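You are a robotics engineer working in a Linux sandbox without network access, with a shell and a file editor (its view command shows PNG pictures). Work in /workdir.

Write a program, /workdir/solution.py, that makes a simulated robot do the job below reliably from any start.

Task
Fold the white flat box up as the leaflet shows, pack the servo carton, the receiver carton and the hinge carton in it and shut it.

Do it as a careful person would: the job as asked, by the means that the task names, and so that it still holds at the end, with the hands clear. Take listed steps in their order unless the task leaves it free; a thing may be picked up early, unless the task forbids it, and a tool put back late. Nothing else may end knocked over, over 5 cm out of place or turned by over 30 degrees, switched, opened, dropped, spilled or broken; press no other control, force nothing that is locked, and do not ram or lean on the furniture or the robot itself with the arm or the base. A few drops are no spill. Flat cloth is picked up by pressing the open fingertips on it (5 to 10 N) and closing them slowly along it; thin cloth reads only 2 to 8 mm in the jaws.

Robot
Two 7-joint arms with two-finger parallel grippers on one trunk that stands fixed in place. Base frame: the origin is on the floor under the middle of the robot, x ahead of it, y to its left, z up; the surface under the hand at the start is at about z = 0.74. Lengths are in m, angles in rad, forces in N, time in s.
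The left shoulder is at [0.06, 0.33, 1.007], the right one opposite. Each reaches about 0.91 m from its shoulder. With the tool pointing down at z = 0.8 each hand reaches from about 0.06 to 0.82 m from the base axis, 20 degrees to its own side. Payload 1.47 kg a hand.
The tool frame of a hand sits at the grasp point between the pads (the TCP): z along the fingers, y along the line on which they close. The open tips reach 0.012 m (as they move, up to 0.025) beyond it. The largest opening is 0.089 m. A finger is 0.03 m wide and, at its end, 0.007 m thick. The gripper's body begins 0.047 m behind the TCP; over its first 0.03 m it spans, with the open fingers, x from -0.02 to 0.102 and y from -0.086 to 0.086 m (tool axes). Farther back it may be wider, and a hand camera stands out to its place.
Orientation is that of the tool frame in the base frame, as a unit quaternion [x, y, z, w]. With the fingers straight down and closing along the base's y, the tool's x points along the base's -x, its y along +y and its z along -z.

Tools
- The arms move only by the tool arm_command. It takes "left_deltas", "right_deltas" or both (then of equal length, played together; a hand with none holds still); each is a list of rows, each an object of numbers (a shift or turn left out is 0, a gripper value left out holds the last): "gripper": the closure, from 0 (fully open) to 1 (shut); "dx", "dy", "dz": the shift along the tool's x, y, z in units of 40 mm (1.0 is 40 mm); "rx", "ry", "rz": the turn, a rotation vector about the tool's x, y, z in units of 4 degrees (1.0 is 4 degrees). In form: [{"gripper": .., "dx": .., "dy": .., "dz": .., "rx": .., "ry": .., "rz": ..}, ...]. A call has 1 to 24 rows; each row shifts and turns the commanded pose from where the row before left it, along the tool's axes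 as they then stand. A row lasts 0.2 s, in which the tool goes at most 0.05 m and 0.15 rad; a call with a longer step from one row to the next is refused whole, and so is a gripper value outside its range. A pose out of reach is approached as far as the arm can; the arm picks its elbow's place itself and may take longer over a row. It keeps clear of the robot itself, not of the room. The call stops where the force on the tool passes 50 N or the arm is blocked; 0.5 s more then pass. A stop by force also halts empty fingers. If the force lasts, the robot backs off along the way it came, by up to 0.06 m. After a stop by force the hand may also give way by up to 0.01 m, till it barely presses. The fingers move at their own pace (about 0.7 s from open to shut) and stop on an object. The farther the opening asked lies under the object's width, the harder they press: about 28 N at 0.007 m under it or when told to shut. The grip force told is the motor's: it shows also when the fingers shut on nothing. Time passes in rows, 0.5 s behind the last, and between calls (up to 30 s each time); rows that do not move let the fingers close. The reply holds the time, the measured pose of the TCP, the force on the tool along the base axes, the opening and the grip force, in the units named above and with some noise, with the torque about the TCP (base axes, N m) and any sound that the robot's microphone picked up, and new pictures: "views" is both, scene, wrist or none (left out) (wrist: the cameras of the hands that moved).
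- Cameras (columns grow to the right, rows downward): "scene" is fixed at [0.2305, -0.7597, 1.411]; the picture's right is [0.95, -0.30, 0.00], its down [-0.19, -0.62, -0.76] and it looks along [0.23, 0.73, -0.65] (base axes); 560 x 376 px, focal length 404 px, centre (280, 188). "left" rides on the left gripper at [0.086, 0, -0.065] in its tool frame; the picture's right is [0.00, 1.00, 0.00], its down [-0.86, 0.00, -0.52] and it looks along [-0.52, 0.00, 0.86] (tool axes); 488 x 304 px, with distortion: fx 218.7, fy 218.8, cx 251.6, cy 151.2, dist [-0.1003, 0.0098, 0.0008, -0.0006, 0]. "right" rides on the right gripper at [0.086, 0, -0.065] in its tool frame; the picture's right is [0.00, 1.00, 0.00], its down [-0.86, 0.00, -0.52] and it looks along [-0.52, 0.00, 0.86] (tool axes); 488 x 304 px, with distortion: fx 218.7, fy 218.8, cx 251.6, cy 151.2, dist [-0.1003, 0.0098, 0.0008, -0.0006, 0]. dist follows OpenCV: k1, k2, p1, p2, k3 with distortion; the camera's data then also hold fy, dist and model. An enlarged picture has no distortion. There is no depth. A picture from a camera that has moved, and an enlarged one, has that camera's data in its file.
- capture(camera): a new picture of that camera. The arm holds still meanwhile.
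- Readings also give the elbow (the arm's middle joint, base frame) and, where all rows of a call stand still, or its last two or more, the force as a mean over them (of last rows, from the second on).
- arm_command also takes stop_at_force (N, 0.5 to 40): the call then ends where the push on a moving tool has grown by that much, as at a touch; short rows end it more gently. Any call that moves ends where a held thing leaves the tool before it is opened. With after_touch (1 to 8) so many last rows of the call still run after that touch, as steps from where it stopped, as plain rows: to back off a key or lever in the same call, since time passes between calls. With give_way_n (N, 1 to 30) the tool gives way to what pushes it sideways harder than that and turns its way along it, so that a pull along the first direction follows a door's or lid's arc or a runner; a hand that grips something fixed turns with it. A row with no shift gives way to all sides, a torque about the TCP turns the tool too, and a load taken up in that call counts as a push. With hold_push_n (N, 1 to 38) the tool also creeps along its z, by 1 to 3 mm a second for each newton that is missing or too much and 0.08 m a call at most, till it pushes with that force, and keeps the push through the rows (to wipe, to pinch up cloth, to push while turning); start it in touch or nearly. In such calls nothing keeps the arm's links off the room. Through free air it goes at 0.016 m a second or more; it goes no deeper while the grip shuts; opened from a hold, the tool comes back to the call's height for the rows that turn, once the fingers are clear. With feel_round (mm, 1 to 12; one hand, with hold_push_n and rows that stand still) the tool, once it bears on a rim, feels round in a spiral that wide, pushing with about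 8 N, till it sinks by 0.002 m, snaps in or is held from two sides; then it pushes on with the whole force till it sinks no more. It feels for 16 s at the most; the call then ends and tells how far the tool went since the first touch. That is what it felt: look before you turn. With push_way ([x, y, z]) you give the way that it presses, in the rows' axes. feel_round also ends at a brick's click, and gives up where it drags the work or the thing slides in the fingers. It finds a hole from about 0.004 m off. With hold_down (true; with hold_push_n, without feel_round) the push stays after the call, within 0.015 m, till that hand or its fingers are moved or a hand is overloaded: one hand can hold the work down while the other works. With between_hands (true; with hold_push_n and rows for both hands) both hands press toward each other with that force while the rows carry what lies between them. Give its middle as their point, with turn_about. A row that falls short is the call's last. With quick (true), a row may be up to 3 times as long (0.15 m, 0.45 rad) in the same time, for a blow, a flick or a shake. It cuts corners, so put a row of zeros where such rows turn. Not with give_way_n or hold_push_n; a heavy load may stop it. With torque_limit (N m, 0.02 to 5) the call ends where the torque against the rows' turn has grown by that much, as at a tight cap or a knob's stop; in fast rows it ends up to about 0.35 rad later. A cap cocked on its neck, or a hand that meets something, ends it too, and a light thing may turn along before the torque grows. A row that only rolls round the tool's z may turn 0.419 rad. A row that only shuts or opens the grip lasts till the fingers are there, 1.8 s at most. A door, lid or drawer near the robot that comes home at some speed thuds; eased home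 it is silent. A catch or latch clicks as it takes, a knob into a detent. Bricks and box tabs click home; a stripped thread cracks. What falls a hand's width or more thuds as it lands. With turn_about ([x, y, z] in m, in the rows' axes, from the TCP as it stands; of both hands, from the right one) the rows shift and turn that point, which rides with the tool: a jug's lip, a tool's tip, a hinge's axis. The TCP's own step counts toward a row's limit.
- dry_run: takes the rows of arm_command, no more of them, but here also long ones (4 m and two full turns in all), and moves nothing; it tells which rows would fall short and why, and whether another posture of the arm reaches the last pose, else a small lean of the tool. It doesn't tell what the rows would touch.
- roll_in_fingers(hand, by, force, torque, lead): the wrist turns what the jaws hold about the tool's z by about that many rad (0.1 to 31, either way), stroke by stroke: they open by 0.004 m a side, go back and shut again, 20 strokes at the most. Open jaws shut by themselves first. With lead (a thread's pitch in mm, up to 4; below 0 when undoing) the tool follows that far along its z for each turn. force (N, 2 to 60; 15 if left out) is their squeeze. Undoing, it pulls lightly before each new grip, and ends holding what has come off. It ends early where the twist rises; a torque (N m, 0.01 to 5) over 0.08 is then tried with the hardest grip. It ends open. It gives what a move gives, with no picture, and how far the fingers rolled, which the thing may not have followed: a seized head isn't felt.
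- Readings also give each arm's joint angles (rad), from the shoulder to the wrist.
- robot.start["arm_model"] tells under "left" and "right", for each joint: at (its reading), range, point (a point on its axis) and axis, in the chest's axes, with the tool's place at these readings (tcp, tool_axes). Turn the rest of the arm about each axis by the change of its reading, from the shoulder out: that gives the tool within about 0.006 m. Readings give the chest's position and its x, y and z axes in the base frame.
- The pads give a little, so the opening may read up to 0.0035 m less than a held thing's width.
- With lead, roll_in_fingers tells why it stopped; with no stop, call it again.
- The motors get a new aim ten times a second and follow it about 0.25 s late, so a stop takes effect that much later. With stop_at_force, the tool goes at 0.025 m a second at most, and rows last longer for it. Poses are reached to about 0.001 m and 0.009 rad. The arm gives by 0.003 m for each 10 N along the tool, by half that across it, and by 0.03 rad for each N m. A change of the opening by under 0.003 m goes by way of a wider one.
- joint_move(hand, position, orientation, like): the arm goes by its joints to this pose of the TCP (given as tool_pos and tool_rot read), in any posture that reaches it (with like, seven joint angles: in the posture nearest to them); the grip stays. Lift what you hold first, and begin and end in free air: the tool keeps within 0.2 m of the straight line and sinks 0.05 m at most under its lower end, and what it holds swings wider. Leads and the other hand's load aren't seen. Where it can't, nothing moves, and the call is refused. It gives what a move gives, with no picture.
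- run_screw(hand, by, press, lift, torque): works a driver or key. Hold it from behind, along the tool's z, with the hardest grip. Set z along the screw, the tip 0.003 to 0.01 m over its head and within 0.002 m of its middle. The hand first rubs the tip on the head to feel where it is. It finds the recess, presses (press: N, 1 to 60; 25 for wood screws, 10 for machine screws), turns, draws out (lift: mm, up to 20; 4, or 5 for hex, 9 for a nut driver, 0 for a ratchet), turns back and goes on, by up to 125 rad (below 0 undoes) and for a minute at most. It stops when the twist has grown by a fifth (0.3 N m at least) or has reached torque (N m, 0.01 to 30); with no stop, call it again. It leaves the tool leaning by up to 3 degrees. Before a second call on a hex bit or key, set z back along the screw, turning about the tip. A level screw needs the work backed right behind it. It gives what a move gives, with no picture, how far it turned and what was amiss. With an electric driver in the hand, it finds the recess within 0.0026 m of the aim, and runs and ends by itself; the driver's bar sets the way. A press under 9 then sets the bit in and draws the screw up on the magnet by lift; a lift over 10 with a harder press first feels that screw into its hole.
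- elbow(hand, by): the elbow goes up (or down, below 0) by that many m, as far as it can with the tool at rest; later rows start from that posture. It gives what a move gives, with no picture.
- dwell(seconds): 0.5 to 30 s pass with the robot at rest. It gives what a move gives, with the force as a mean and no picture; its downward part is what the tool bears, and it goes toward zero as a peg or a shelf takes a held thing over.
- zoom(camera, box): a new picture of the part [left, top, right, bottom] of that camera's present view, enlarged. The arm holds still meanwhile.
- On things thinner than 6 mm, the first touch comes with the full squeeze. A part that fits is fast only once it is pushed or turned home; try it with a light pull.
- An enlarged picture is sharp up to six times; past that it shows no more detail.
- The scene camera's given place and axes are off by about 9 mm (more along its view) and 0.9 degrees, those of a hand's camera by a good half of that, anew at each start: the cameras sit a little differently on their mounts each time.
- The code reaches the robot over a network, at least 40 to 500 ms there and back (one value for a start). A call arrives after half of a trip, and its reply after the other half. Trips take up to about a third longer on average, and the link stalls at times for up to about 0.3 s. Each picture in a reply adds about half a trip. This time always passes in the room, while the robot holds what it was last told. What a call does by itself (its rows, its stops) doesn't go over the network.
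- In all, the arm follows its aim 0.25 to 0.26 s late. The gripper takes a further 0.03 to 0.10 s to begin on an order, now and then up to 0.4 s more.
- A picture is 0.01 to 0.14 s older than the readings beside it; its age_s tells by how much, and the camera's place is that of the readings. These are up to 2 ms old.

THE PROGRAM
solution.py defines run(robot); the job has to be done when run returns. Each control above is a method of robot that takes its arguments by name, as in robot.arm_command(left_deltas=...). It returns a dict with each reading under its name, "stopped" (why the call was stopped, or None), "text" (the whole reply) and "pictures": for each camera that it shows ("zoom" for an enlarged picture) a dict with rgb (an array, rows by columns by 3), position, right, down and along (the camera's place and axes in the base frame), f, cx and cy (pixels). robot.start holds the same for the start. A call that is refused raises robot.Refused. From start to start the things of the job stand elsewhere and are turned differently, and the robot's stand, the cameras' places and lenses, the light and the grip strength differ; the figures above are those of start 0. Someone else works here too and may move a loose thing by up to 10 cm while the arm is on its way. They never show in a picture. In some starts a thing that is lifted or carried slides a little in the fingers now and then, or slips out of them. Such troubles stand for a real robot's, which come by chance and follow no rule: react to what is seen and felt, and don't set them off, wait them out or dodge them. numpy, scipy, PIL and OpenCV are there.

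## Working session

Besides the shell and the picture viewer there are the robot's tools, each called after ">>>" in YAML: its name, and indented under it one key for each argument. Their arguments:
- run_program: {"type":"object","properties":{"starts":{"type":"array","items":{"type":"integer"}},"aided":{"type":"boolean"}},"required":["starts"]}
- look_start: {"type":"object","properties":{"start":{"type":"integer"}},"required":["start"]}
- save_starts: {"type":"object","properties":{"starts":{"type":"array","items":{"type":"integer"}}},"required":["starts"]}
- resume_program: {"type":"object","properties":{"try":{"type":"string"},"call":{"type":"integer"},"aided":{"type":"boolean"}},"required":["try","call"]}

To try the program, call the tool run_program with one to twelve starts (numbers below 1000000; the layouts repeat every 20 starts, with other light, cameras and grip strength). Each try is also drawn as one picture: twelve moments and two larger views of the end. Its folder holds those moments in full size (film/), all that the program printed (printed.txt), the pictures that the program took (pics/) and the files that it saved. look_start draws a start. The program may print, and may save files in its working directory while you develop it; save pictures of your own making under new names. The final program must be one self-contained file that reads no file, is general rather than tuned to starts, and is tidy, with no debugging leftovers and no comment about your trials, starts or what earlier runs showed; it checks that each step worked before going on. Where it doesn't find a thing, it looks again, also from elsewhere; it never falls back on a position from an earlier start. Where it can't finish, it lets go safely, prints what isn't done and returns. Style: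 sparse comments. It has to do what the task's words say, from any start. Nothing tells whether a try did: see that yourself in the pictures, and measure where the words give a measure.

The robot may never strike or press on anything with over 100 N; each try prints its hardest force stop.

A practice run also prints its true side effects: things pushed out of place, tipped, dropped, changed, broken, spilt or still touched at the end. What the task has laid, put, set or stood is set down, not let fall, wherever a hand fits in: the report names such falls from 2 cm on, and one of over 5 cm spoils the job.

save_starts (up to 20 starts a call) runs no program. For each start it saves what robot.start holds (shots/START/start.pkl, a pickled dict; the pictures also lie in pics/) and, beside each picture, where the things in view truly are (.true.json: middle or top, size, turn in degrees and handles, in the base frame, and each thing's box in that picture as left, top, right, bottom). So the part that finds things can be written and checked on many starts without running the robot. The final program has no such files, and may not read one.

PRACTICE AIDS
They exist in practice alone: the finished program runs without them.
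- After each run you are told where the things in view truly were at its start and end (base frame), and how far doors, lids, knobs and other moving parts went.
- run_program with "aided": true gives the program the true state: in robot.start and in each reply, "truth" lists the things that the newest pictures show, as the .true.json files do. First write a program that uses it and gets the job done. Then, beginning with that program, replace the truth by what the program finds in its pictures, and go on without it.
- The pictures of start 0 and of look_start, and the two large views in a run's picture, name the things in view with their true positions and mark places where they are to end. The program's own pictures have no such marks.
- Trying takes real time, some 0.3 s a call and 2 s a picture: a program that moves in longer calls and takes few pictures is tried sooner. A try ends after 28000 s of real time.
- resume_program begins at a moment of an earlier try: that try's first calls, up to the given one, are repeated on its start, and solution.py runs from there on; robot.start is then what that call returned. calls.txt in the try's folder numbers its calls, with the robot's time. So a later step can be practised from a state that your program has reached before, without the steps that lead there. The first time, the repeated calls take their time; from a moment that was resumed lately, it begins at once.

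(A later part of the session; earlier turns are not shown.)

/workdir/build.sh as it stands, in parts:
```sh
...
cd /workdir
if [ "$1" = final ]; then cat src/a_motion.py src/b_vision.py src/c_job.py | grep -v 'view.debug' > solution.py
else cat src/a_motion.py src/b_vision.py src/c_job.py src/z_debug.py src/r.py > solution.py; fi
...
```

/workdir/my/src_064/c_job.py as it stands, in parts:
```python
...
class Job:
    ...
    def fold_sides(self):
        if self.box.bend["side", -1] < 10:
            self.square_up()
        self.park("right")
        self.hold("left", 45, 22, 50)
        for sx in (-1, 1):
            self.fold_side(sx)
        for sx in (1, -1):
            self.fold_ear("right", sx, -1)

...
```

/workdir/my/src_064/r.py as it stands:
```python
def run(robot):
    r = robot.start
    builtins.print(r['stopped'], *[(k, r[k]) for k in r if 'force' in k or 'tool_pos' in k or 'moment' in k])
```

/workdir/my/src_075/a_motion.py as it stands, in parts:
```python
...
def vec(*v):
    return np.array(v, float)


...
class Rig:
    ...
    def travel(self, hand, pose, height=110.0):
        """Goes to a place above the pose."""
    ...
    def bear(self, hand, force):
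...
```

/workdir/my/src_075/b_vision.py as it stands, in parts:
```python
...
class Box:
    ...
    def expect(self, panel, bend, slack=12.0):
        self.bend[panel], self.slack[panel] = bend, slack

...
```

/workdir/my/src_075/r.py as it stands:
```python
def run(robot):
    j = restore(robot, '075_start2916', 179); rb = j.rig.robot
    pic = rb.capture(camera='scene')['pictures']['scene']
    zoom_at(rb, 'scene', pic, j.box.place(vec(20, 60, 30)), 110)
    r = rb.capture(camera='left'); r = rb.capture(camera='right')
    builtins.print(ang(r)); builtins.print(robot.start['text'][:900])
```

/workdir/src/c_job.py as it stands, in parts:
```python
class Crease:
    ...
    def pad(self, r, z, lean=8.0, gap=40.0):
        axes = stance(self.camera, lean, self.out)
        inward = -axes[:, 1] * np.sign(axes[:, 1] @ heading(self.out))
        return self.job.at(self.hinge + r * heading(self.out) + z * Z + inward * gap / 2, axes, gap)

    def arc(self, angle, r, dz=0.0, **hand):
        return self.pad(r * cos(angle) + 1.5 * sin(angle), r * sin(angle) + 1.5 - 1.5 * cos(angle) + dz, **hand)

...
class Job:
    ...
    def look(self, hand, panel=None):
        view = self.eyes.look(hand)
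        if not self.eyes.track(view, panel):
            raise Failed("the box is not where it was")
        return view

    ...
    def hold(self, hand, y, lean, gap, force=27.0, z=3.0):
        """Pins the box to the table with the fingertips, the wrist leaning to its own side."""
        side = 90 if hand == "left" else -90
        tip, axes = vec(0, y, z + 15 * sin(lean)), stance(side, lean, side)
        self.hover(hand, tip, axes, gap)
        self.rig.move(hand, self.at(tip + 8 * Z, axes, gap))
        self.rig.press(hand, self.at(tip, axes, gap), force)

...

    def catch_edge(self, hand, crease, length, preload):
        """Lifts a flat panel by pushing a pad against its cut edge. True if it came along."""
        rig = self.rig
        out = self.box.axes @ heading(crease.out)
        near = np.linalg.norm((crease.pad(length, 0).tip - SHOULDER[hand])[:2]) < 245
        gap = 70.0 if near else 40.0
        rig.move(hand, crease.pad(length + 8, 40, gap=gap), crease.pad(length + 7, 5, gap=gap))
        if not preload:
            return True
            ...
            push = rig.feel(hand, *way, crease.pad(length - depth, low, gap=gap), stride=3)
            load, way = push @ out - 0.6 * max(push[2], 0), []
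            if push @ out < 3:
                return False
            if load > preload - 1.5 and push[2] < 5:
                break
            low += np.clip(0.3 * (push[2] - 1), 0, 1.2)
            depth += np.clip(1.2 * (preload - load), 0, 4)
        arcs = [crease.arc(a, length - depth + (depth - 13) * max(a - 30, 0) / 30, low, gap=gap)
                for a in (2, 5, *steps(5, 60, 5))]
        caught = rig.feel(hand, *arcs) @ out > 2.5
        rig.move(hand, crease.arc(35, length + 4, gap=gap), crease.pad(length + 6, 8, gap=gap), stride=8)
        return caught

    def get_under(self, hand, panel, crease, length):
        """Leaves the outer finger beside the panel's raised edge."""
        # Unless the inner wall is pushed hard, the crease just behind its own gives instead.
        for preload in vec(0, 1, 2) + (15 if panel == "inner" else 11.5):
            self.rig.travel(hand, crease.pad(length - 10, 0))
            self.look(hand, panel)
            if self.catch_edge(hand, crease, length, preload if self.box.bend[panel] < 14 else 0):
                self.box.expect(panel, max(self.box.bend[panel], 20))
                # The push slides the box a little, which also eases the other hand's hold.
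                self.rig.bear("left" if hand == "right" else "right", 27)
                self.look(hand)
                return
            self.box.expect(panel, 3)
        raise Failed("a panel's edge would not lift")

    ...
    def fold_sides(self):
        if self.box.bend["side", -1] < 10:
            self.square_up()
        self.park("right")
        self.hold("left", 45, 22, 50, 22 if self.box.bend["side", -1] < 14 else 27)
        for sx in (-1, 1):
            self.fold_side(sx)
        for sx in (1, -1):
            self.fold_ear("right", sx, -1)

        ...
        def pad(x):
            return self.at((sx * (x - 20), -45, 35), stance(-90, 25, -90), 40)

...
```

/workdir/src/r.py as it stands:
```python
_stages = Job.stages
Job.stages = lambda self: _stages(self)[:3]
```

```bash
cd /workdir && for d in runs/078_*; do echo "== $d"; awk '/STAGE DONE/{n++} n==2' $d/log.txt | grep -E "catch_edge|raise_panel:17|roll_front:2[57]|click|Failed|limit|nudge" | grep -v -E "SMALLGAP|catch_edge:10" | cut -c1-130; done; awk '/STAGE DONE/{n++} n==1' runs/078_start2916/log.txt | grep -v -E "jump|look:1" | cut -c1-170 | head -90
```

```text
== runs/078_start0
[141] catch_edge:18  l (2.3,167.3,4.0) g43 F(0.3,11.6,0.1) lfe=87 box=494,-143,0
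[142] catch_edge:18  l (1.8,165.1,3.6) g43 F(0.4,12.8,0.2) box=495,-145,1
[143] catch_edge:18  l (2.0,163.9,3.4) g43 F(-0.4,15.9,1.2) box=495,-146,1
[144] catch_edge:28  l (2.7,146.2,43.3) g42 F(-1.3,10.3,5.5) iw=28 wt=20 box=495,-147,1
[149] raise_panel:17  l (1.5,98.4,40.3) g41 F(1.6,3.2,1.2) fw=6 iw=102 wt=21 box=495,-147,0
[166] roll_front:25  l (21.0,59.5,78.6) g89 F(0.8,2.8,-0.6) fw=83 lfe=89 rfe=89 box=495,-147,1
[167] roll_front:27  l (19.9,72.0,60.7) g43 F(0.4,2.1,1.7) fw=86 iw=58 box=496,-147,0
[168] roll_front:27  l (20.7,64.4,44.2) g43 F(-0.5,0.2,2.0) fw=88 iw=102 wt=14
   NOTE 186 ['heard: click, click']
== runs/078_start1603
[138] catch_edge:18  l (1.6,166.2,4.0) g42 F(0.2,11.7,-0.0) box=493,-63,0
[139] catch_edge:18  l (1.7,164.2,3.9) g42 F(1.0,14.2,0.2) box=493,-65,0
[140] catch_edge:28  l (2.0,146.5,42.9) g42 F(-1.4,10.8,6.8) iw=31 wt=17 box=493,-66,0
[145] raise_panel:17  l (0.8,97.4,40.0) g41 F(-0.3,3.7,1.0) fw=7 iw=108 wt=16
[162] roll_front:25  l (21.2,58.4,78.0) g89 F(-0.3,3.1,1.3) fw=83 rfe=89
[163] roll_front:27  l (20.6,72.2,60.2) g44 F(1.0,1.7,1.5) fw=85 iw=64 box=494,-66,0
[164] roll_front:27  l (19.9,63.6,43.9) g44 F(-0.7,0.3,1.9) fw=87 iw=106 wt=11
   NOTE 182 ['heard: click, click']
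== runs/078_start23
[141] catch_edge:18  l (0.4,166.7,3.5) g43 F(0.1,11.7,0.5) box=495,-62,1
[142] catch_edge:18  l (0.5,164.4,3.6) g43 F(0.4,13.3,1.1) box=495,-65,1
[143] catch_edge:18  l (0.5,163.1,3.3) g44 F(-0.5,16.1,2.8) 
[144] catch_edge:28  l (0.5,146.4,41.6) g43 F(-2.0,11.3,6.5) iw=30 ls=87 wt=16 box=496,-67,1
[148] raise_panel:17  l (0.8,98.3,39.4) g41 F(-0.1,4.0,0.9) fw=8 iw=107 wt=16 box=496,-66,1
[165] roll_front:25  l (21.0,58.1,77.6) g89 F(-0.3,3.4,1.0) fw=84 lfe=89 rfe=89
[166] roll_front:27  l (21.3,71.8,60.8) g43 F(0.2,1.9,1.6) fw=86 iw=62 wt=4
[167] roll_front:27  l (20.2,63.0,43.7) g43 F(-0.1,0.2,2.2) fw=89 iw=106 lfe=90 wt=10
   NOTE 185 ['heard: click, click']
== runs/078_start26
[141] catch_edge:18  l (-0.0,167.9,3.7) g43 F(-0.5,12.3,0.5) box=494,-117,1
[142] catch_edge:18  l (1.4,164.6,4.2) g43 F(-1.2,13.7,0.3) iw=1 wt=1 box=495,-120,0
[143] catch_edge:18  l (1.0,164.1,3.6) g43 F(-0.4,14.8,1.4) iw=0 wt=0
[144] catch_edge:28  l (1.3,146.5,42.7) g42 F(-1.6,11.4,6.7) iw=32 wt=16 box=495,-121,1
[148] raise_panel:17  l (0.7,98.5,39.6) g41 F(-1.0,3.8,0.8) fw=7 iw=107 wt=16 box=495,-121,0
[165] roll_front:25  l (20.3,57.9,79.1) g89 F(-0.4,3.2,1.4) fw=84 lfe=89 rfe=89
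[166] roll_front:27  l (20.7,71.0,60.8) g43 F(0.7,2.0,1.3) fw=87
[167] roll_front:27  l (19.9,63.1,43.1) g43 F(-1.2,0.6,1.2) fw=89 iw=106 lfe=90 rfe=90 wt=10
   NOTE 184 ['heard: click, click']
== runs/078_start27
[140] catch_edge:18  l (1.1,167.6,3.7) g42 F(0.1,12.6,0.4) box=446,-198,1
[141] catch_edge:18  l (1.1,166.6,3.3) g42 F(-0.4,15.2,1.4) box=446,-199,1
[142] catch_edge:28  l (1.7,146.2,44.4) g42 F(-3.0,12.1,9.3) iw=37 wt=15 box=447,-200,1
[146] raise_panel:17  l (0.7,98.6,38.6) g40 F(0.3,4.6,0.8) fw=9 iw=109 wt=16
[163] roll_front:25  l (21.5,57.4,77.6) g88 F(0.4,3.1,1.1) fw=86 iw=60 lfe=89 rfe=89 wt=4
[164] roll_front:27  l (19.5,70.9,59.8) g44 F(0.6,2.2,1.2) fw=87 iw=62 box=447,-199,1
[165] roll_front:27  l (20.7,63.9,44.2) g44 F(-0.2,1.0,2.0) fw=88 iw=105 wt=10
   NOTE 181 ['heard: click, click']
== runs/078_start2916
[193] catch_edge:18  l (0.7,168.0,3.4) g42 F(-0.5,12.6,1.7) rbe=88 box=490,-75,3
[194] catch_edge:18  l (0.8,165.1,3.5) g42 F(0.7,14.8,1.7) rfe=87 box=490,-77,4
[195] catch_edge:28  l (1.2,147.3,42.3) g42 F(-2.9,12.6,8.4) iw=34 wt=14 box=491,-78,4
[199] raise_panel:17  l (0.1,97.6,39.9) g40 F(0.4,4.0,1.2) fw=10 iw=111 wt=12
[216] roll_front:25  l (22.1,57.9,78.7) g89 F(-0.6,3.0,0.2) fw=84 lfe=89 rfe=89
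[217] roll_front:27  l (20.3,71.6,60.3) g43 F(0.1,1.6,1.0) fw=86 iw=66 rs=82 box=491,-77,4
[218] roll_front:27  l (20.7,63.9,44.6) g43 F(0.1,-0.0,1.7) fw=88 iw=108 wt=6
   NOTE 236 ['heard: click, click']
[19] _att2:5 STAGE DONE 
[21] overview:2 look 8 
   CARTON receiver (array([461.1, 244.6, 749. ]), 13, (58, 36, 18)) ([0.459, 0.244, 0.749], 15.0, 0)
   CARTON servo (array([322.4, 179.3, 750. ]), 142, (56, 36, 20)) ([0.322, 0.179, 0.75], 142.0, 0)
   CARTON hinge (array([579.6, 226.4, 749. ]), 69, (52, 32, 18)) ([0.577, 0.226, 0.749], 74.0, 0)
   FIT fold_sides/square_up q0.99 [476.7 -26.   -5.4] err [-0.3  0.  -0.4] 
   FIT fold_sides/square_up q1.00 [475.8 -25.7  -5.5] err [-1.2  0.3 -0.5] 
   FIT fold_sides/square_up q0.99 [434.9 -75.1  -0.1] err [-0.1 -0.1 -0.1] 
   FIT fold_sides/hold q0.85 [435.9 -75.2  -0.3] err [ 0.9 -0.2 -0.3] 
[41] hold:6  l (0.7,45.4,8.6) g50 F(0.1,0.6,8.5) box=436,-75,0
[42] hold:6  l (0.2,45.6,8.1) g52 F(-2.0,0.5,19.9) 
   FIT fold_sides/fold_side/get_under q0.75 [434.9 -75.2  -0.1] err [-1.1 -0.2 -0.1] 
[47] catch_edge:10  r (-135.2,31.9,3.4) g41 F(-1.2,-2.2,6.4) 
[48] catch_edge:18  r (-122.3,31.5,3.5) g42 F(-8.9,0.0,1.6) box=441,-75,1
[49] catch_edge:18  r (-119.1,31.3,3.4) g42 F(-10.1,-0.6,1.6) box=444,-75,1
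[50] catch_edge:18  r (-116.7,31.4,3.5) g42 F(-10.9,-0.7,1.7) box=446,-75,1
[51] catch_edge:18  r (-115.0,31.5,3.7) g42 F(-11.2,-1.0,2.7) box=448,-74,1
[52] catch_edge:28  r (-97.9,32.4,42.0) g40 F(0.2,-0.0,0.4) box=453,-74,1
   FIT fold_sides/fold_side/get_under q0.73 [451.6 -74.3   1.1] err [-0.4 -0.3  0.1] 
   FIT fold_sides/fold_side/get_under q0.73 [451.6 -74.2   1.1] err [-0.4 -0.2  0.1] 
   FIT fold_sides/fold_side/get_under q0.74 [451.7 -75.7   1.1] err [-0.3 -1.7  0.1] 
   FIT fold_sides/fold_side/get_under q0.74 [450.9 -76.9   0.9] err [-1.1 -2.9 -0.1] 
   FIT fold_sides/fold_side/get_under q0.69 [449.9 -75.3   0.5] err [-2.1 -1.3 -0.5] 
   FIT fold_sides/fold_side/get_under q0.25 [450.8 -74.6   0.6] err [-1.2 -0.6 -0.4] 
   FIT fold_sides/fold_side/get_under q0.27 [450.7 -74.5   0.6] err [-1.3 -0.5 -0.4] 
   FIT fold_sides/fold_side/get_under q0.32 [450.7 -74.5   0.6] err [-1.3 -0.5 -0.4] 
[59] catch_edge:10  r (-135.7,31.8,3.4) g40 F(-0.6,-1.5,4.0) 
[60] catch_edge:18  r (-123.9,30.7,3.7) g42 F(-10.6,-0.2,0.6) rs=1 box=456,-74,2
[61] catch_edge:18  r (-121.1,30.4,3.9) g42 F(-10.4,-1.1,0.9) box=459,-74,2
[62] catch_edge:18  r (-118.6,30.5,3.7) g42 F(-10.9,-1.5,1.0) box=462,-74,2
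[63] catch_edge:18  r (-116.0,31.2,3.4) g42 F(-11.3,-1.5,0.9) rs=0 box=464,-74,2
[64] catch_edge:28  r (-97.7,32.0,41.6) g40 F(-0.0,-0.0,0.1) rs=4 box=466,-74,2
   FIT fold_sides/fold_side/get_under q0.73 [465.  -73.7   1.9] err [-1.   0.3 -0.1] 
   FIT fold_sides/fold_side/get_under q0.73 [465.  -73.6   1.9] err [-1.   0.4 -0.1] 
   FIT fold_sides/fold_side/get_under q0.74 [464.9 -75.1   1.9] err [-1.1 -1.1 -0.1] 
   FIT fold_sides/fold_side/get_under q0.74 [464.2 -75.3   1.7] err [-1.8 -1.3 -0.3] 
   FIT fold_sides/fold_side/get_under q0.68 [463.6 -74.4   1.5] err [-2.4 -0.4 -0.5] 
   FIT fold_sides/fold_side/get_under q0.26 [464.2 -73.9   1.5] err [-1.8  0.1 -0.5] 
   FIT fold_sides/fold_side/get_under q0.28 [464.2 -73.8   1.5] err [-1.8  0.2 -0.5] 
   FIT fold_sides/fold_side/get_under q0.34 [464.2 -73.8   1.5] err [-1.8  0.2 -0.5] 
[71] catch_edge:10  r (-136.0,32.3,3.7) g40 F(-0.9,-1.2,3.3) box=465,-74,2
[72] catch_edge:18  r (-123.7,31.1,3.5) g42 F(-12.0,-0.3,2.1) rs=5 box=469,-74,3
[73] catch_edge:18  r (-120.8,30.6,3.7) g42 F(-11.1,-0.6,1.3) box=472,-74,3
[74] catch_edge:18  r (-117.2,30.6,3.5) g42 F(-11.1,-0.7,1.4) box=475,-73,3
[75] catch_edge:18  r (-112.9,30.8,3.5) g42 F(-11.2,-1.6,1.0) rs=6 box=480,-73,3
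[76] catch_edge:28  r (-98.3,31.7,41.3) g39 F(-1.5,-0.7,-1.8) rs=12 box=484,-73,3
Traceback (most recent call last):
  File "solution.py", line 822, in fold_until
    overbend(angle + (min(3 + 1.5 * short, 8) if short < 12 else 0))
    ~~~~~~~~^^^^^^^^^^^^^^^^^^^^^^^^^^^^^^^^^^^^^^^^^^^^^^^^^^^^^^^^
  File "solution.py", line 904, in overbend
    self.raise_panel("right", ("side", sx), catch, fold, 53.5, angle)
    ~~~~~~~~~~~~~~~~^^^^^^^^^^^^^^^^^^^^^^^^^^^^^^^^^^^^^^^^^^^^^^^^^
  File "solution.py", line 882, in raise_panel
    self.get_under(hand, panel, catch, length)
    ~~~~~~~~~~~~~~^^^^^^^^^^^^^^^^^^^^^^^^^^^^
  File "solution.py", line 872, in get_under
    raise Failed("a panel's edge would not lift")
<run_path>.Failed: a panel's edge would not lift

Trying again: a panel's edge would not lift.
[87] overview:2 look 16 
   FIT find_box q0.87 [483.1 -73.2   3.3] err [-0.9 -0.2  0.3] rs~13(+1)
   FIT fold_sides/hold q0.75 [483.7 -73.4   3.1] err [-0.3 -0.4  0.1] rs~11(-1)
[93] hold:6  l (-0.3,45.3,8.7) g50 F(0.0,-0.1,7.4) 
[94] hold:6  l (-0.4,45.1,8.1) g52 F(-3.3,1.5,23.1) 
   FIT fold_sides/fold_side/get_under q0.76 [483.2 -72.4   3.2] err [-0.8  0.6  0.2] rs~12(+0)
[99] catch_edge:10  r (-135.7,32.2,3.7) g40 F(0.6,-0.2,1.7) rs=11
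[100] catch_edge:18  r (-122.5,30.8,4.6) g42 F(-8.5,0.2,1.4) rs=13 box=487,-73,4
[101] catch_edge:18  r (-119.8,30.9,5.5) g42 F(-8.9,0.4,1.4) rs=14 box=489,-72,4
[102] catch_edge:18  r (-116.2,30.9,3.8) g42 F(-11.1,-0.8,1.8) rs=12 box=493,-72,4
[103] catch_edge:28  r (-100.7,30.6,40.1) g41 F(-2.7,-0.4,-2.2) rs=51
[105] get_under:9  l (4.5,44.5,7.5) g52 F(0.3,0.4,27.4) rs=21
   FIT fold_sides/fold_side/get_under q0.93 [487.7 -71.4   3.9] err [-5.3  0.6 -0.1] 
[109] raise_panel:17  r (-38.7,-34.2,29.1) g41 F(-5.5,-2.4,10.8) rbe=-16 rfe=-16 rs=142
[110] raise_panel:23  r (-36.8,-34.1,26.6) g41 F(-6.3,-1.3,12.8) rbe=-28 rfe=-28 rs=147
   FIT fold_sides/fold_side/inspect q0.94 [492.8 -72.3   3.9] err [-0.2 -0.3 -0.1] rs~86(-0) rfe~-13(+0) rbe~-13(+0)
   FIT fold_sides/fold_side/get_under q0.64 [492.4 -71.    3.8] err [-0.6  1.  -0.2] rs~85(-1)
[121] catch_edge:10  r (136.9,32.2,3.6) g40 F(-0.8,-0.9,2.6) 
[122] catch_edge:18  r (125.4,29.9,3.8) g42 F(12.2,0.1,0.4) ls=1 box=490,-72,3
[123] catch_edge:28  r (106.0,29.9,42.8) g42 F(9.8,-1.3,5.7) ls=49 box=489,-72,3
   FIT fold_sides/fold_side/get_under q0.98 [486.9 -70.3   3.4] err [-2.1  1.7  0.4] ls~22(-0) rfe~-13(+0)
[128] raise_panel:17  r (44.3,-34.8,31.4) g40 F(3.2,-2.5,9.6) lbe=-12 lfe=-12 ls=141
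[129] raise_panel:23  r (44.6,-34.8,27.0) g41 F(5.5,-2.3,12.1) lbe=-26 lfe=-26 ls=146
[130] raise_panel:23  r (43.3,-34.8,21.2) g42 F(7.9,-2.6,13.7) lbe=-51 lfe=-51 ls=154
   FIT fold_sides/fold_side/inspect q0.95 [486.5 -72.6   3.5] err [-2.5 -0.6  0.5] ls~91(-1) rs~86(+0) lfe~-40(-2) lbe~-38(+0) rbe~-15(-2)
[140] overbend:5  r (62.3,-47.9,11.1) g0 F(-0.6,-0.4,-0.0) lbe=151 ls=88
   FIT fold_sides/fold_ear/inspect q0.89 [488.4 -72.6   3.1] err [-0.6 -0.6  0.1] ls~88(+0) rs~86(+0) lbe~87(-1) rfe~-14(-1) rbe~-13(-0)
[150] overbend:5  r (-61.9,-47.6,9.8) g0 F(0.3,-0.0,0.8) rbe=153 rs=84
   FIT fold_sides/fold_ear/inspect q0.87 [488.5 -72.3   3.1] err [-0.5 -0.3  0.1] ls~88(+0) rs~83(+1) lfe~-38(-0) lbe~87(-1) rfe~-14(-1) rbe~88(-1)
```

```bash
cd /workdir && cat my/catch.py; python3 my/catch.py runs/078_* runs/075_* | cut -c1-250
```

```text
import re,sys,glob
for d in sys.argv[1:]:
    cur=[]; box=''
    for l in open(d+'/log.txt'):
        m=re.search(r'catch_edge:(\d+)  (.) \(([^)]*)\) g(\d+) F\(([^)]*)\)(.*)',l)
        if m:
            p=list(map(float,m[3].split(','))); F=list(map(float,m[5].split(',')))
            if not cur: ax=0 if abs(p[0])>50 else 1; sg=1 if p[ax]>0 else -1; p0=p; cur=[f"{d[5:]} {'XY'[ax]}{'+' if sg>0 else '-'}{'w' if ax==0 and p[1]<-100 else ' '} @{box} g{m[4]}"]
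            cur.append(f"{(p0[ax]-p[ax])*sg:.0f},{p[2]:.1f}:{F[ax]*sg:.0f},{F[2]:.0f}")
        elif cur and 'look' in l: print(' | '.join(cur)); cur=[]
        b=re.search(r'box=(-?\d+,-?\d+)',l)
        if b: box=b[1]
078_start0 X-  @487,-140 g40 | -0,3.8:-0,2 | 14,4.0:9,0 | 16,3.2:11,1 | 17,3.5:11,1 | 34,41.7:9,3
078_start0 X+  @497,-139 g40 | 0,3.5:-1,2 | 13,4.9:13,-0 | 31,42.6:10,6
078_start0 Y+  @493,-140 g41 | 0,3.6:1,4 | 9,4.0:12,0 | 11,3.6:13,0 | 12,3.4:16,1 | 30,43.3:10,6
078_start1603 X-  @487,-60 g40 | -0,3.5:0,2 | 13,3.7:9,0 | 16,4.1:10,0 | 33,42.1:9,4
078_start1603 X+  @495,-59 g40 | 0,3.4:-0,3 | 11,5.0:13,1 | 30,43.2:9,5
078_start1603 Y+  @492,-59 g40 | 0,3.8:0,3 | 11,4.0:12,-0 | 13,3.9:14,0 | 31,42.9:11,7
078_start23 X-  @487,-59 g41 | -0,3.6:0,4 | 13,3.8:9,-0 | 16,4.0:9,0 | 18,3.6:11,1 | 34,40.7:8,2
078_start23 X+  @498,-58 g40 | 0,3.5:-0,2 | 10,4.6:13,0 | 29,43.6:10,6
078_start23 Y+  @495,-59 g40 | 0,3.5:0,2 | 10,3.5:12,0 | 12,3.6:13,1 | 14,3.3:16,3 | 30,41.6:11,6
078_start26 X-  @487,-114 g40 | -0,3.6:0,2 | 13,3.5:9,0 | 15,3.4:10,1 | 18,3.4:10,1 | 19,3.2:12,3 | 34,39.7:7,1
078_start26 X+  @499,-113 g40 | 0,3.2:-0,2 | 14,3.7:11,0 | 31,41.7:9,5
078_start26 Y+  @494,-114 g40 | 0,3.7:-0,2 | 10,3.7:12,0 | 13,4.2:14,0 | 13,3.6:15,1 | 31,42.7:11,7
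078_start27 X-  @440,-194 g41 | -0,3.5:4,11 | 14,3.3:12,2 | 32,42.0:12,7
078_start27 X+  @449,-194 g40 | 0,3.5:-1,2 | 12,4.2:13,-0 | 31,42.8:10,5
078_start27 Y+  @446,-195 g40 | 0,3.7:1,3 | 9,3.7:13,0 | 10,3.3:15,1 | 31,44.4:12,9
078_start2916 X-  @436,-75 g41 | -0,3.4:1,6 | 13,3.5:9,2 | 16,3.4:10,2 | 18,3.5:11,2 | 20,3.7:11,3 | 37,42.0:-0,0
078_start2916 X-  @452,-74 g40 | -0,3.4:1,4 | 12,3.7:11,1 | 15,3.9:10,1 | 17,3.7:11,1 | 20,3.4:11,1 | 38,41.6:0,0
078_start2916 X-  @466,-74 g40 | -0,3.7:1,3 | 12,3.5:12,2 | 15,3.7:11,1 | 19,3.5:11,1 | 23,3.5:11,1 | 38,41.3:2,-2
078_start2916 X-  @484,-73 g40 | -0,3.7:-1,2 | 13,4.6:8,1 | 16,5.5:9,1 | 19,3.8:11,2 | 35,40.1:3,-2
078_start2916 X+  @493,-72 g40 | 0,3.6:-1,3 | 12,3.8:12,0 | 31,42.8:10,6
078_start2916 Y+  @489,-72 g40 | 0,3.7:-0,1 | 0,3.4:0,5 | 9,3.4:13,2 | 12,3.5:15,2 | 30,42.3:13,8
075_start2501 X-  @403,-107 g40 | -0,3.7:2,6 | 14,3.3:11,4 | 17,3.8:10,-0 | 18,3.5:10,0 | 38,42.2:0,0
075_start2501 X-  @416,-106 g40 | -0,3.3:2,8 | 13,3.3:12,3 | 16,3.5:12,1 | 17,3.5:12,2 | 38,42.8:-0,-0
075_start2501 X+  @426,-104 g40 | 0,3.7:-0,2 | 12,3.4:9,1 | 15,3.5:11,0 | 31,40.4:9,3
075_start2501 Y+  @419,-105 g40 | 0,3.7:-0,2 | 9,3.5:14,0 | 30,43.7:14,11
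075_start2501 Y-  @400,-18 g40 | -0,3.6:1,3 | 10,4.9:16,0 | 26,36.8:14,10
075_start2501 X-w @401,-15 g40 | -0,3.5:0,2 | 11,3.2:12,2 | 26,33.7:13,7
075_start2501 X+w @404,-16 g40 | 0,3.8:-0,2 | 11,3.9:12,-0 | 25,34.1:11,5
075_start2605 X-  @434,-150 g41 | -0,3.2:3,10 | 14,3.9:8,0 | 17,3.5:12,4 | 20,4.2:11,-0 | 39,42.8:-0,-0
075_start2605 X-  @447,-149 g41 | -0,3.3:2,8 | 13,3.5:13,4 | 15,3.8:12,2 | 37,41.2:3,-2
075_start2605 X+  @452,-149 g40 | 0,3.5:-1,2 | 12,4.4:11,0 | 31,42.2:9,4
075_start2605 Y+  @448,-150 g40 | 0,3.5:1,3 | 11,3.4:14,2 | 31,44.3:14,12
075_start2605 Y-  @433,-70 g40 | -0,3.5:0,4 | 11,4.1:16,0 | 26,35.7:14,9
075_start2605 X-w @434,-68 g40 | -0,3.7:-0,2 | 10,3.4:11,2 | 33,35.5:-0,0
075_start2605 X-w @437,-69 g40 | -0,3.5:3,6 | 10,3.2:13,2 | 30,33.7:6,2
075_start2605 X+w @439,-69 g40 | 0,3.3:0,4 | 10,4.4:13,0 | 25,35.0:10,5
075_start2711 X-  @401,-154 g40 | -0,3.6:1,5 | 13,3.6:10,-0 | 33,42.9:13,9
075_start2711 X+  @411,-154 g40 | 0,3.3:0,2 | 12,3.5:12,0 | 31,42.0:11,6
075_start2711 Y+  @408,-154 g40 | 0,3.5:1,3 | 10,3.4:13,0 | 31,44.5:13,10
075_start2711 Y-  @398,-73 g40 | -0,3.5:1,3 | 11,5.5:18,-0 | 27,37.0:15,12
075_start2711 X-w @399,-69 g71 | -0,5.5:2,7 | 11,6.3:12,-0 | 27,38.0:13,9
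075_start2711 X+w @401,-69 g40 | 0,3.6:0,3 | 13,3.7:12,0 | 27,34.4:11,5
075_start2813 X-  @439,-130 g40 | -0,3.5:1,6 | 14,3.8:9,-0 | 16,3.7:10,0 | 17,3.5:12,2 | 34,41.0:9,4
075_start2813 X+  @451,-129 g40 | 0,3.2:-0,3 | 12,3.4:12,1 | 31,42.4:10,5
075_start2813 Y+  @448,-129 g40 | 0,3.7:0,2 | 10,3.6:13,2 | 30,43.5:13,10
075_start2813 Y-  @437,-48 g40 | -0,3.6:0,2 | 10,4.7:17,1 | 25,36.8:14,10
075_start2813 X-w @438,-45 g41 | -0,3.4:2,8 | 11,3.3:13,5 | 13,3.4:12,0 | 27,34.6:12,6
075_start2813 X+w @441,-46 g40 | 0,3.8:-1,2 | 12,4.1:12,1 | 26,35.3:10,5
075_start2916 X-  @435,-75 g41 | -0,3.4:1,5 | 13,3.4:12,6 | 16,3.6:10,0 | 18,3.8:11,-0 | 38,42.3:-0,-0
075_start2916 X-  @444,-75 g40 | -0,3.6:-1,2 | 11,3.4:14,4 | 34,40.3:6,2
075_start2916 X+  @445,-75 g40 | 0,3.8:-0,3 | 12,4.6:12,0 | 32,43.9:9,5
075_start2916 Y+  @441,-75 g40 | 0,3.3:1,3 | 12,4.0:12,1 | 31,43.5:13,10
075_start3017 X-  @436,-185 g41 | -0,3.4:2,6 | 12,3.5:11,4 | 15,3.4:10,1 | 17,3.5:11,1 | 36,43.6:-0,0
075_start3017 X-  @448,-184 g41 | -0,3.6:3,9 | 13,3.5:14,5 | 14,3.6:12,2 | 36,42.6:6,3
075_start3017 X+  @453,-184 g40 | 0,3.8:-0,1 | -0,3.6:-0,3 | 11,3.3:11,1 | 30,42.0:10,5
075_start3017 Y+  @448,-184 g41 | 0,3.8:1,6 | 11,3.5:13,2 | 32,44.7:14,11
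075_start3017 Y-  @433,-105 g40 | -0,3.7:-1,3 | 10,4.2:16,1 | 24,35.6:14,9
075_start3017 X-w @434,-102 g40 | -0,3.8:0,1 | 0,3.7:1,5 | 10,3.2:12,2 | 25,33.7:15,8
075_start3017 X+w @437,-103 g40 | 0,3.7:-1,2 | 11,5.6:12,-0 | 25,34.4:10,4
```

```bash
cd /workdir; python3 my/catch.py runs/050_* runs/051_* runs/055_* runs/058_* runs/063_* runs/069_* | grep "X-  " | cut -c1-150; sed -n 1,60p my/r_catch.py
```

```text
050_start11 X-  @402,-154 g40 | -0,3.7:0,3 | 13,3.8:11,-0 | 32,42.1:14,9
050_start13 X-  @440,-130 g40 | -0,3.6:0,0 | -0,3.2:3,11 | 13,3.4:12,5 | 16,3.4:12,2 | 33,41.2:11,6
050_start14 X-  @401,-125 g41 | -0,2.7:6,17 | 15,3.7:12,2 | 34,42.3:14,9
050_start15 X-  @401,-164 g40 | -0,3.4:0,5 | 13,3.9:10,0 | 32,42.5:13,8
050_start2 X-  @440,-155 g40 | -0,3.5:1,4 | 12,3.6:10,1 | 15,3.5:11,1 | 33,42.0:11,6
050_start4 X-  @401,-300 g71 | -0,5.8:1,4 | 12,5.7:10,0 | 32,43.4:13,6
051_start0 X-  @487,-140 g40 | -0,3.6:0,3 | 13,3.6:11,0 | 32,42.5:12,8
051_start16 X-  @435,-75 g40 | -0,3.7:2,5 | 13,3.6:9,2 | 17,3.6:10,0
051_start16 X-  @437,-75 g41 | -0,3.6:2,6 | 14,3.3:13,6 | 16,3.7:11,0 | 34,42.3:10,5
051_start17 X-  @439,-185 g40 | -0,3.6:1,4 | 12,3.4:11,2 | 13,3.4:12,2 | 32,43.0:11,7
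051_start18 X-  @435,-149 g40 | -0,3.5:2,8 | 13,3.5:10,0 | 33,42.7:12,7
051_start19 X-  @435,-90 g41 | -0,3.5:2,6 | 13,3.4:11,2 | 14,3.7:11,0 | 32,41.1:11,6
051_start9 X-  @435,-174 g39 | -0,3.4:-0,3 | 12,3.1:14,8 | 14,3.4:12,2 | 33,42.7:10,5
055_start20 X-  @489,-140 g40 | -0,3.6:-0,3 | 11,3.3:11,0 | 30,42.7:13,9
055_start23 X-  @487,-60 g40 | -0,3.6:0,3 | 13,3.8:10,-0 | 32,42.7:12,8
055_start26 X-  @488,-114 g40 | -0,3.7:2,5 | 12,3.3:12,2 | 31,42.1:13,8
055_start27 X-  @440,-194 g42 | -0,3.1:4,13 | 14,3.2:13,4 | 33,41.7:14,9
055_start32 X-  @401,-124 g41 | -0,2.9:3,12 | 13,3.5:16,8 | 16,3.5:11,2 | 38,42.3:-0,0
055_start32 X-  @408,-123 g40 | -0,3.8:-0,0 | 0,3.5:2,10 | 12,3.1:21,17 | 13,3.4:20,12 | 15,3.3:15,2 | 35,43.7:12,8
055_start39 X-  @436,-90 g40 | -0,3.6:0,4 | 13,3.4:12,3 | 32,42.1:14,10
058_start141 X-  @ g40 | -0,3.7:-0,1 | -0,3.2:3,11 | 14,3.4:13,6 | 18,3.8:10,0 | 36,42.1:10,5
058_start242 X-  @ g40 | -0,3.7:1,5 | 14,4.0:10,-0 | 17,4.1:10,0 | 35,42.6:9,4
058_start344 X-  @ g71 | -0,5.6:0,4 | 12,7.1:10,-0 | 32,44.8:13,9
058_start445 X-  @ g40 | -0,3.8:0,1 | 0,3.4:3,12 | 13,3.3:13,6 | 16,3.2:12,1 | 34,42.5:12,7
058_start548 X-  @ g40 | -0,3.5:2,5 | 15,3.8:10,0 | 34,42.6:14,9
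058_start650 X-  @ g40 | -0,3.7:1,4 | 14,3.7:10,2 | 16,3.6:12,2 | 33,41.0:10,5
063_start1014 X-  @ g41 | -0,3.4:2,8 | 14,3.7:12,4 | 16,3.8:11,1 | 34,42.9:10,6
063_start1115 X-  @ g40 | -0,3.5:0,4 | 15,3.5:10,2 | 16,3.7:11,0 | 34,41.6:10,5
063_start1216 X-  @ g40 | -0,3.8:1,4 | 13,3.4:11,2 | 32,41.7:14,9
063_start1317 X-  @ g41 | -0,3.6:2,6 | 12,3.4:14,7 | 15,4.5:11,0 | 34,43.2:10,6
063_start1418 X-  @ g41 | -0,3.5:1,6 | 14,3.4:11,0 | 37,42.9:0,0
063_start1418 X-  @ g41 | -0,3.6:2,6 | 12,3.4:14,5 | 14,3.3:15,4 | 33,43.0:13,9
063_start709 X-  @ g41 | -0,3.8:1,6 | 14,3.4:12,3 | 33,42.8:14,9
063_start811 X-  @ g40 | -0,3.7:1,5 | 13,3.5:12,4 | 32,42.4:12,8
063_start913 X-  @ g40 | -0,3.9:0,0 | 0,2.8:4,15 | 15,3.4:13,5 | 16,3.9:11,-0 | 34,42.0:11,6
069_start1115 X-  @401,-160 g40 | -0,3.4:1,6 | 13,3.7:12,0 | 32,42.8:13,9
069_start1418 X-  @434,-149 g41 | -0,3.4:1,5 | 11,4.1:13,0
069_start1418 X-  @439,-149 g40 | -0,3.5:2,9 | 11,3.0:16,6 | 10,3.1:14,2 | 32,44.5:12,9
069_start1603 X-  @487,-59 g40 | -0,3.6:0,2 | 10,3.5:13,2 | 31,43.7:14,10
069_start2108 X-  @401,-115 g40 | -0,3.6:2,7 | 13,3.2:15,6 | 13,3.3:14,3 | 34,43.7:15,12
def trial(j, v):
    rig, hand, length, preload = j.rig, 'right', 53.5, 11.5
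    crease = Crease(j, (-96.5, 32), 180, -90)
    j.hold('left', 45, 22, 50)
    rig.travel(hand, crease.pad(length - 10, 0)); j.look(hand)
    out = j.box.axes @ heading(crease.out)
    gap = 70.0 if np.linalg.norm((crease.pad(length, 0).tip - SHOULDER[hand])[:2]) < 245 else 40.0
    rig.move(hand, crease.pad(length + 8, 40, gap=gap), crease.pad(length + 7, 5, gap=gap))
    for low in (-0.5, -1.5, -2.5):
        touch = rig.feel(hand, crease.pad(length + 6, low, gap=gap))[2]
        if touch > 1.5: break
    else: low = 0.3
    REC.append(f't{touch:.0f}')
    if v: low += np.clip((touch - 5) / 12, 0, 0.8)
    way, depth = [crease.pad(length - 1, low, gap=gap)], 13.0
    low += 1.3 - 3.2 * out @ outward(hand, rig.aim[hand].tip)
    for _ in range(4):
        push = rig.feel(hand, *way, crease.pad(length - depth, low, gap=gap), stride=1.2 if v else 3)
        REC.append(f'p{push @ out:.0f}/{push[2]:.0f}')
        load, way = push @ out - 0.6 * max(push[2], 0), []
        if push @ out < 3: return 'rode'
        if load > preload - 1.5 and push[2] < 5: break
        low += np.clip(0.3 * (push[2] - 1), 0, 1.2)
        depth += np.clip(1.2 * (preload - load), 0, 4)
    f = rig.feel(hand, *[crease.arc(a, length - depth, low, gap=gap) for a in (2, 5, 10, 15)], stride=1.5 if v else 4) @ out
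    REC.append(f'a{f:.0f}')
    rig.move(hand, crease.pad(length + 6, 12, gap=gap), stride=8)
    return 'ok' if f > 2.5 else 'lost'
def run(robot):
    global REC
    j = Job(robot); j.survey(); res = {}
    for k in range(36):
        if k % 6 == 0: j.attempt(j.square_up); j.park('right')
        v = (k + k // 6) % 2; REC = []
        try: r = trial(j, v)
        except Failed as e: r = 'STOP' if 'limit' in str(e) else 'other'; j.let_go(); j.find_box(); j.park('right')
        print('TRIAL', v, r, *REC); res[v, r] = res.get((v, r), 0) + 1
        j.rig.move('right', j.rig.aim['right'].at_height(110).moved(-90 * Y)); j.rig.rise('left')
    builtins.print(sorted(res.items()))
```

```bash
cd /workdir && python3 - <<'EOF'
p='src/c_job.py'; s=open(p).read()
def sub(a,b):
    global s
    assert s.count(a)==1,(a,s.count(a)); s=s.replace(a,b)
sub('''        # Unless the inner wall is pushed hard, the crease just behind its own gives instead.
        for preload in vec(0, 1, 2) + (15 if panel == "inner" else 11.5):
            self.rig.travel(hand, crease.pad(length - 10, 0))
            self.look(hand, panel)
            if self.catch_edge(hand, crease, length, preload if self.box.bend[panel] < 14 else 0):
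                self.box.expect(panel, max(self.box.bend[panel], 20))
                # The push slides the box a little, which also eases the other hand's hold.
                self.rig.bear("left" if hand == "right" else "right", 27)
                self.look(hand)
''','''        # Unless the inner wall is pushed hard toward its crease, the one just behind that gives instead.
        inward = 6 if panel == "inner" else 0
        for preload in (11.5, 12.5, 13.5):
            self.rig.travel(hand, crease.pad(length - 10, 0))
            self.look(hand, panel)
            caught = self.catch_edge(hand, crease, length, preload if self.box.bend[panel] < 14 else 0, inward)
            # The push slides the box a little, which also eases the other hand's hold.
            self.rig.bear("left" if hand == "right" else "right", 27)
            if caught:
                self.box.expect(panel, max(self.box.bend[panel], 20))
                self.look(hand)
''')
sub('def catch_edge(self, hand, crease, length, preload):','def catch_edge(self, hand, crease, length, preload, inward):')
sub('''        arcs = [crease.arc(a, length - depth + (depth - 13) * max(a - 30, 0) / 30, low, gap=gap)
''','''        arcs = [crease.arc(a, length - np.interp(a, (5, 30, 60), (depth, depth + inward, 13 + inward)), low, gap=gap)
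''')
sub('self.hold("left", 45, 22, 50, 22 if self.box.bend["side", -1] < 14 else 27)','self.hold("left", 45, 22, 50)')
open(p,'w').write(s)
EOF
: > src/r.py; ./build.sh; awk 'length>120' src/c_job.py
```

```text
(no output)
```

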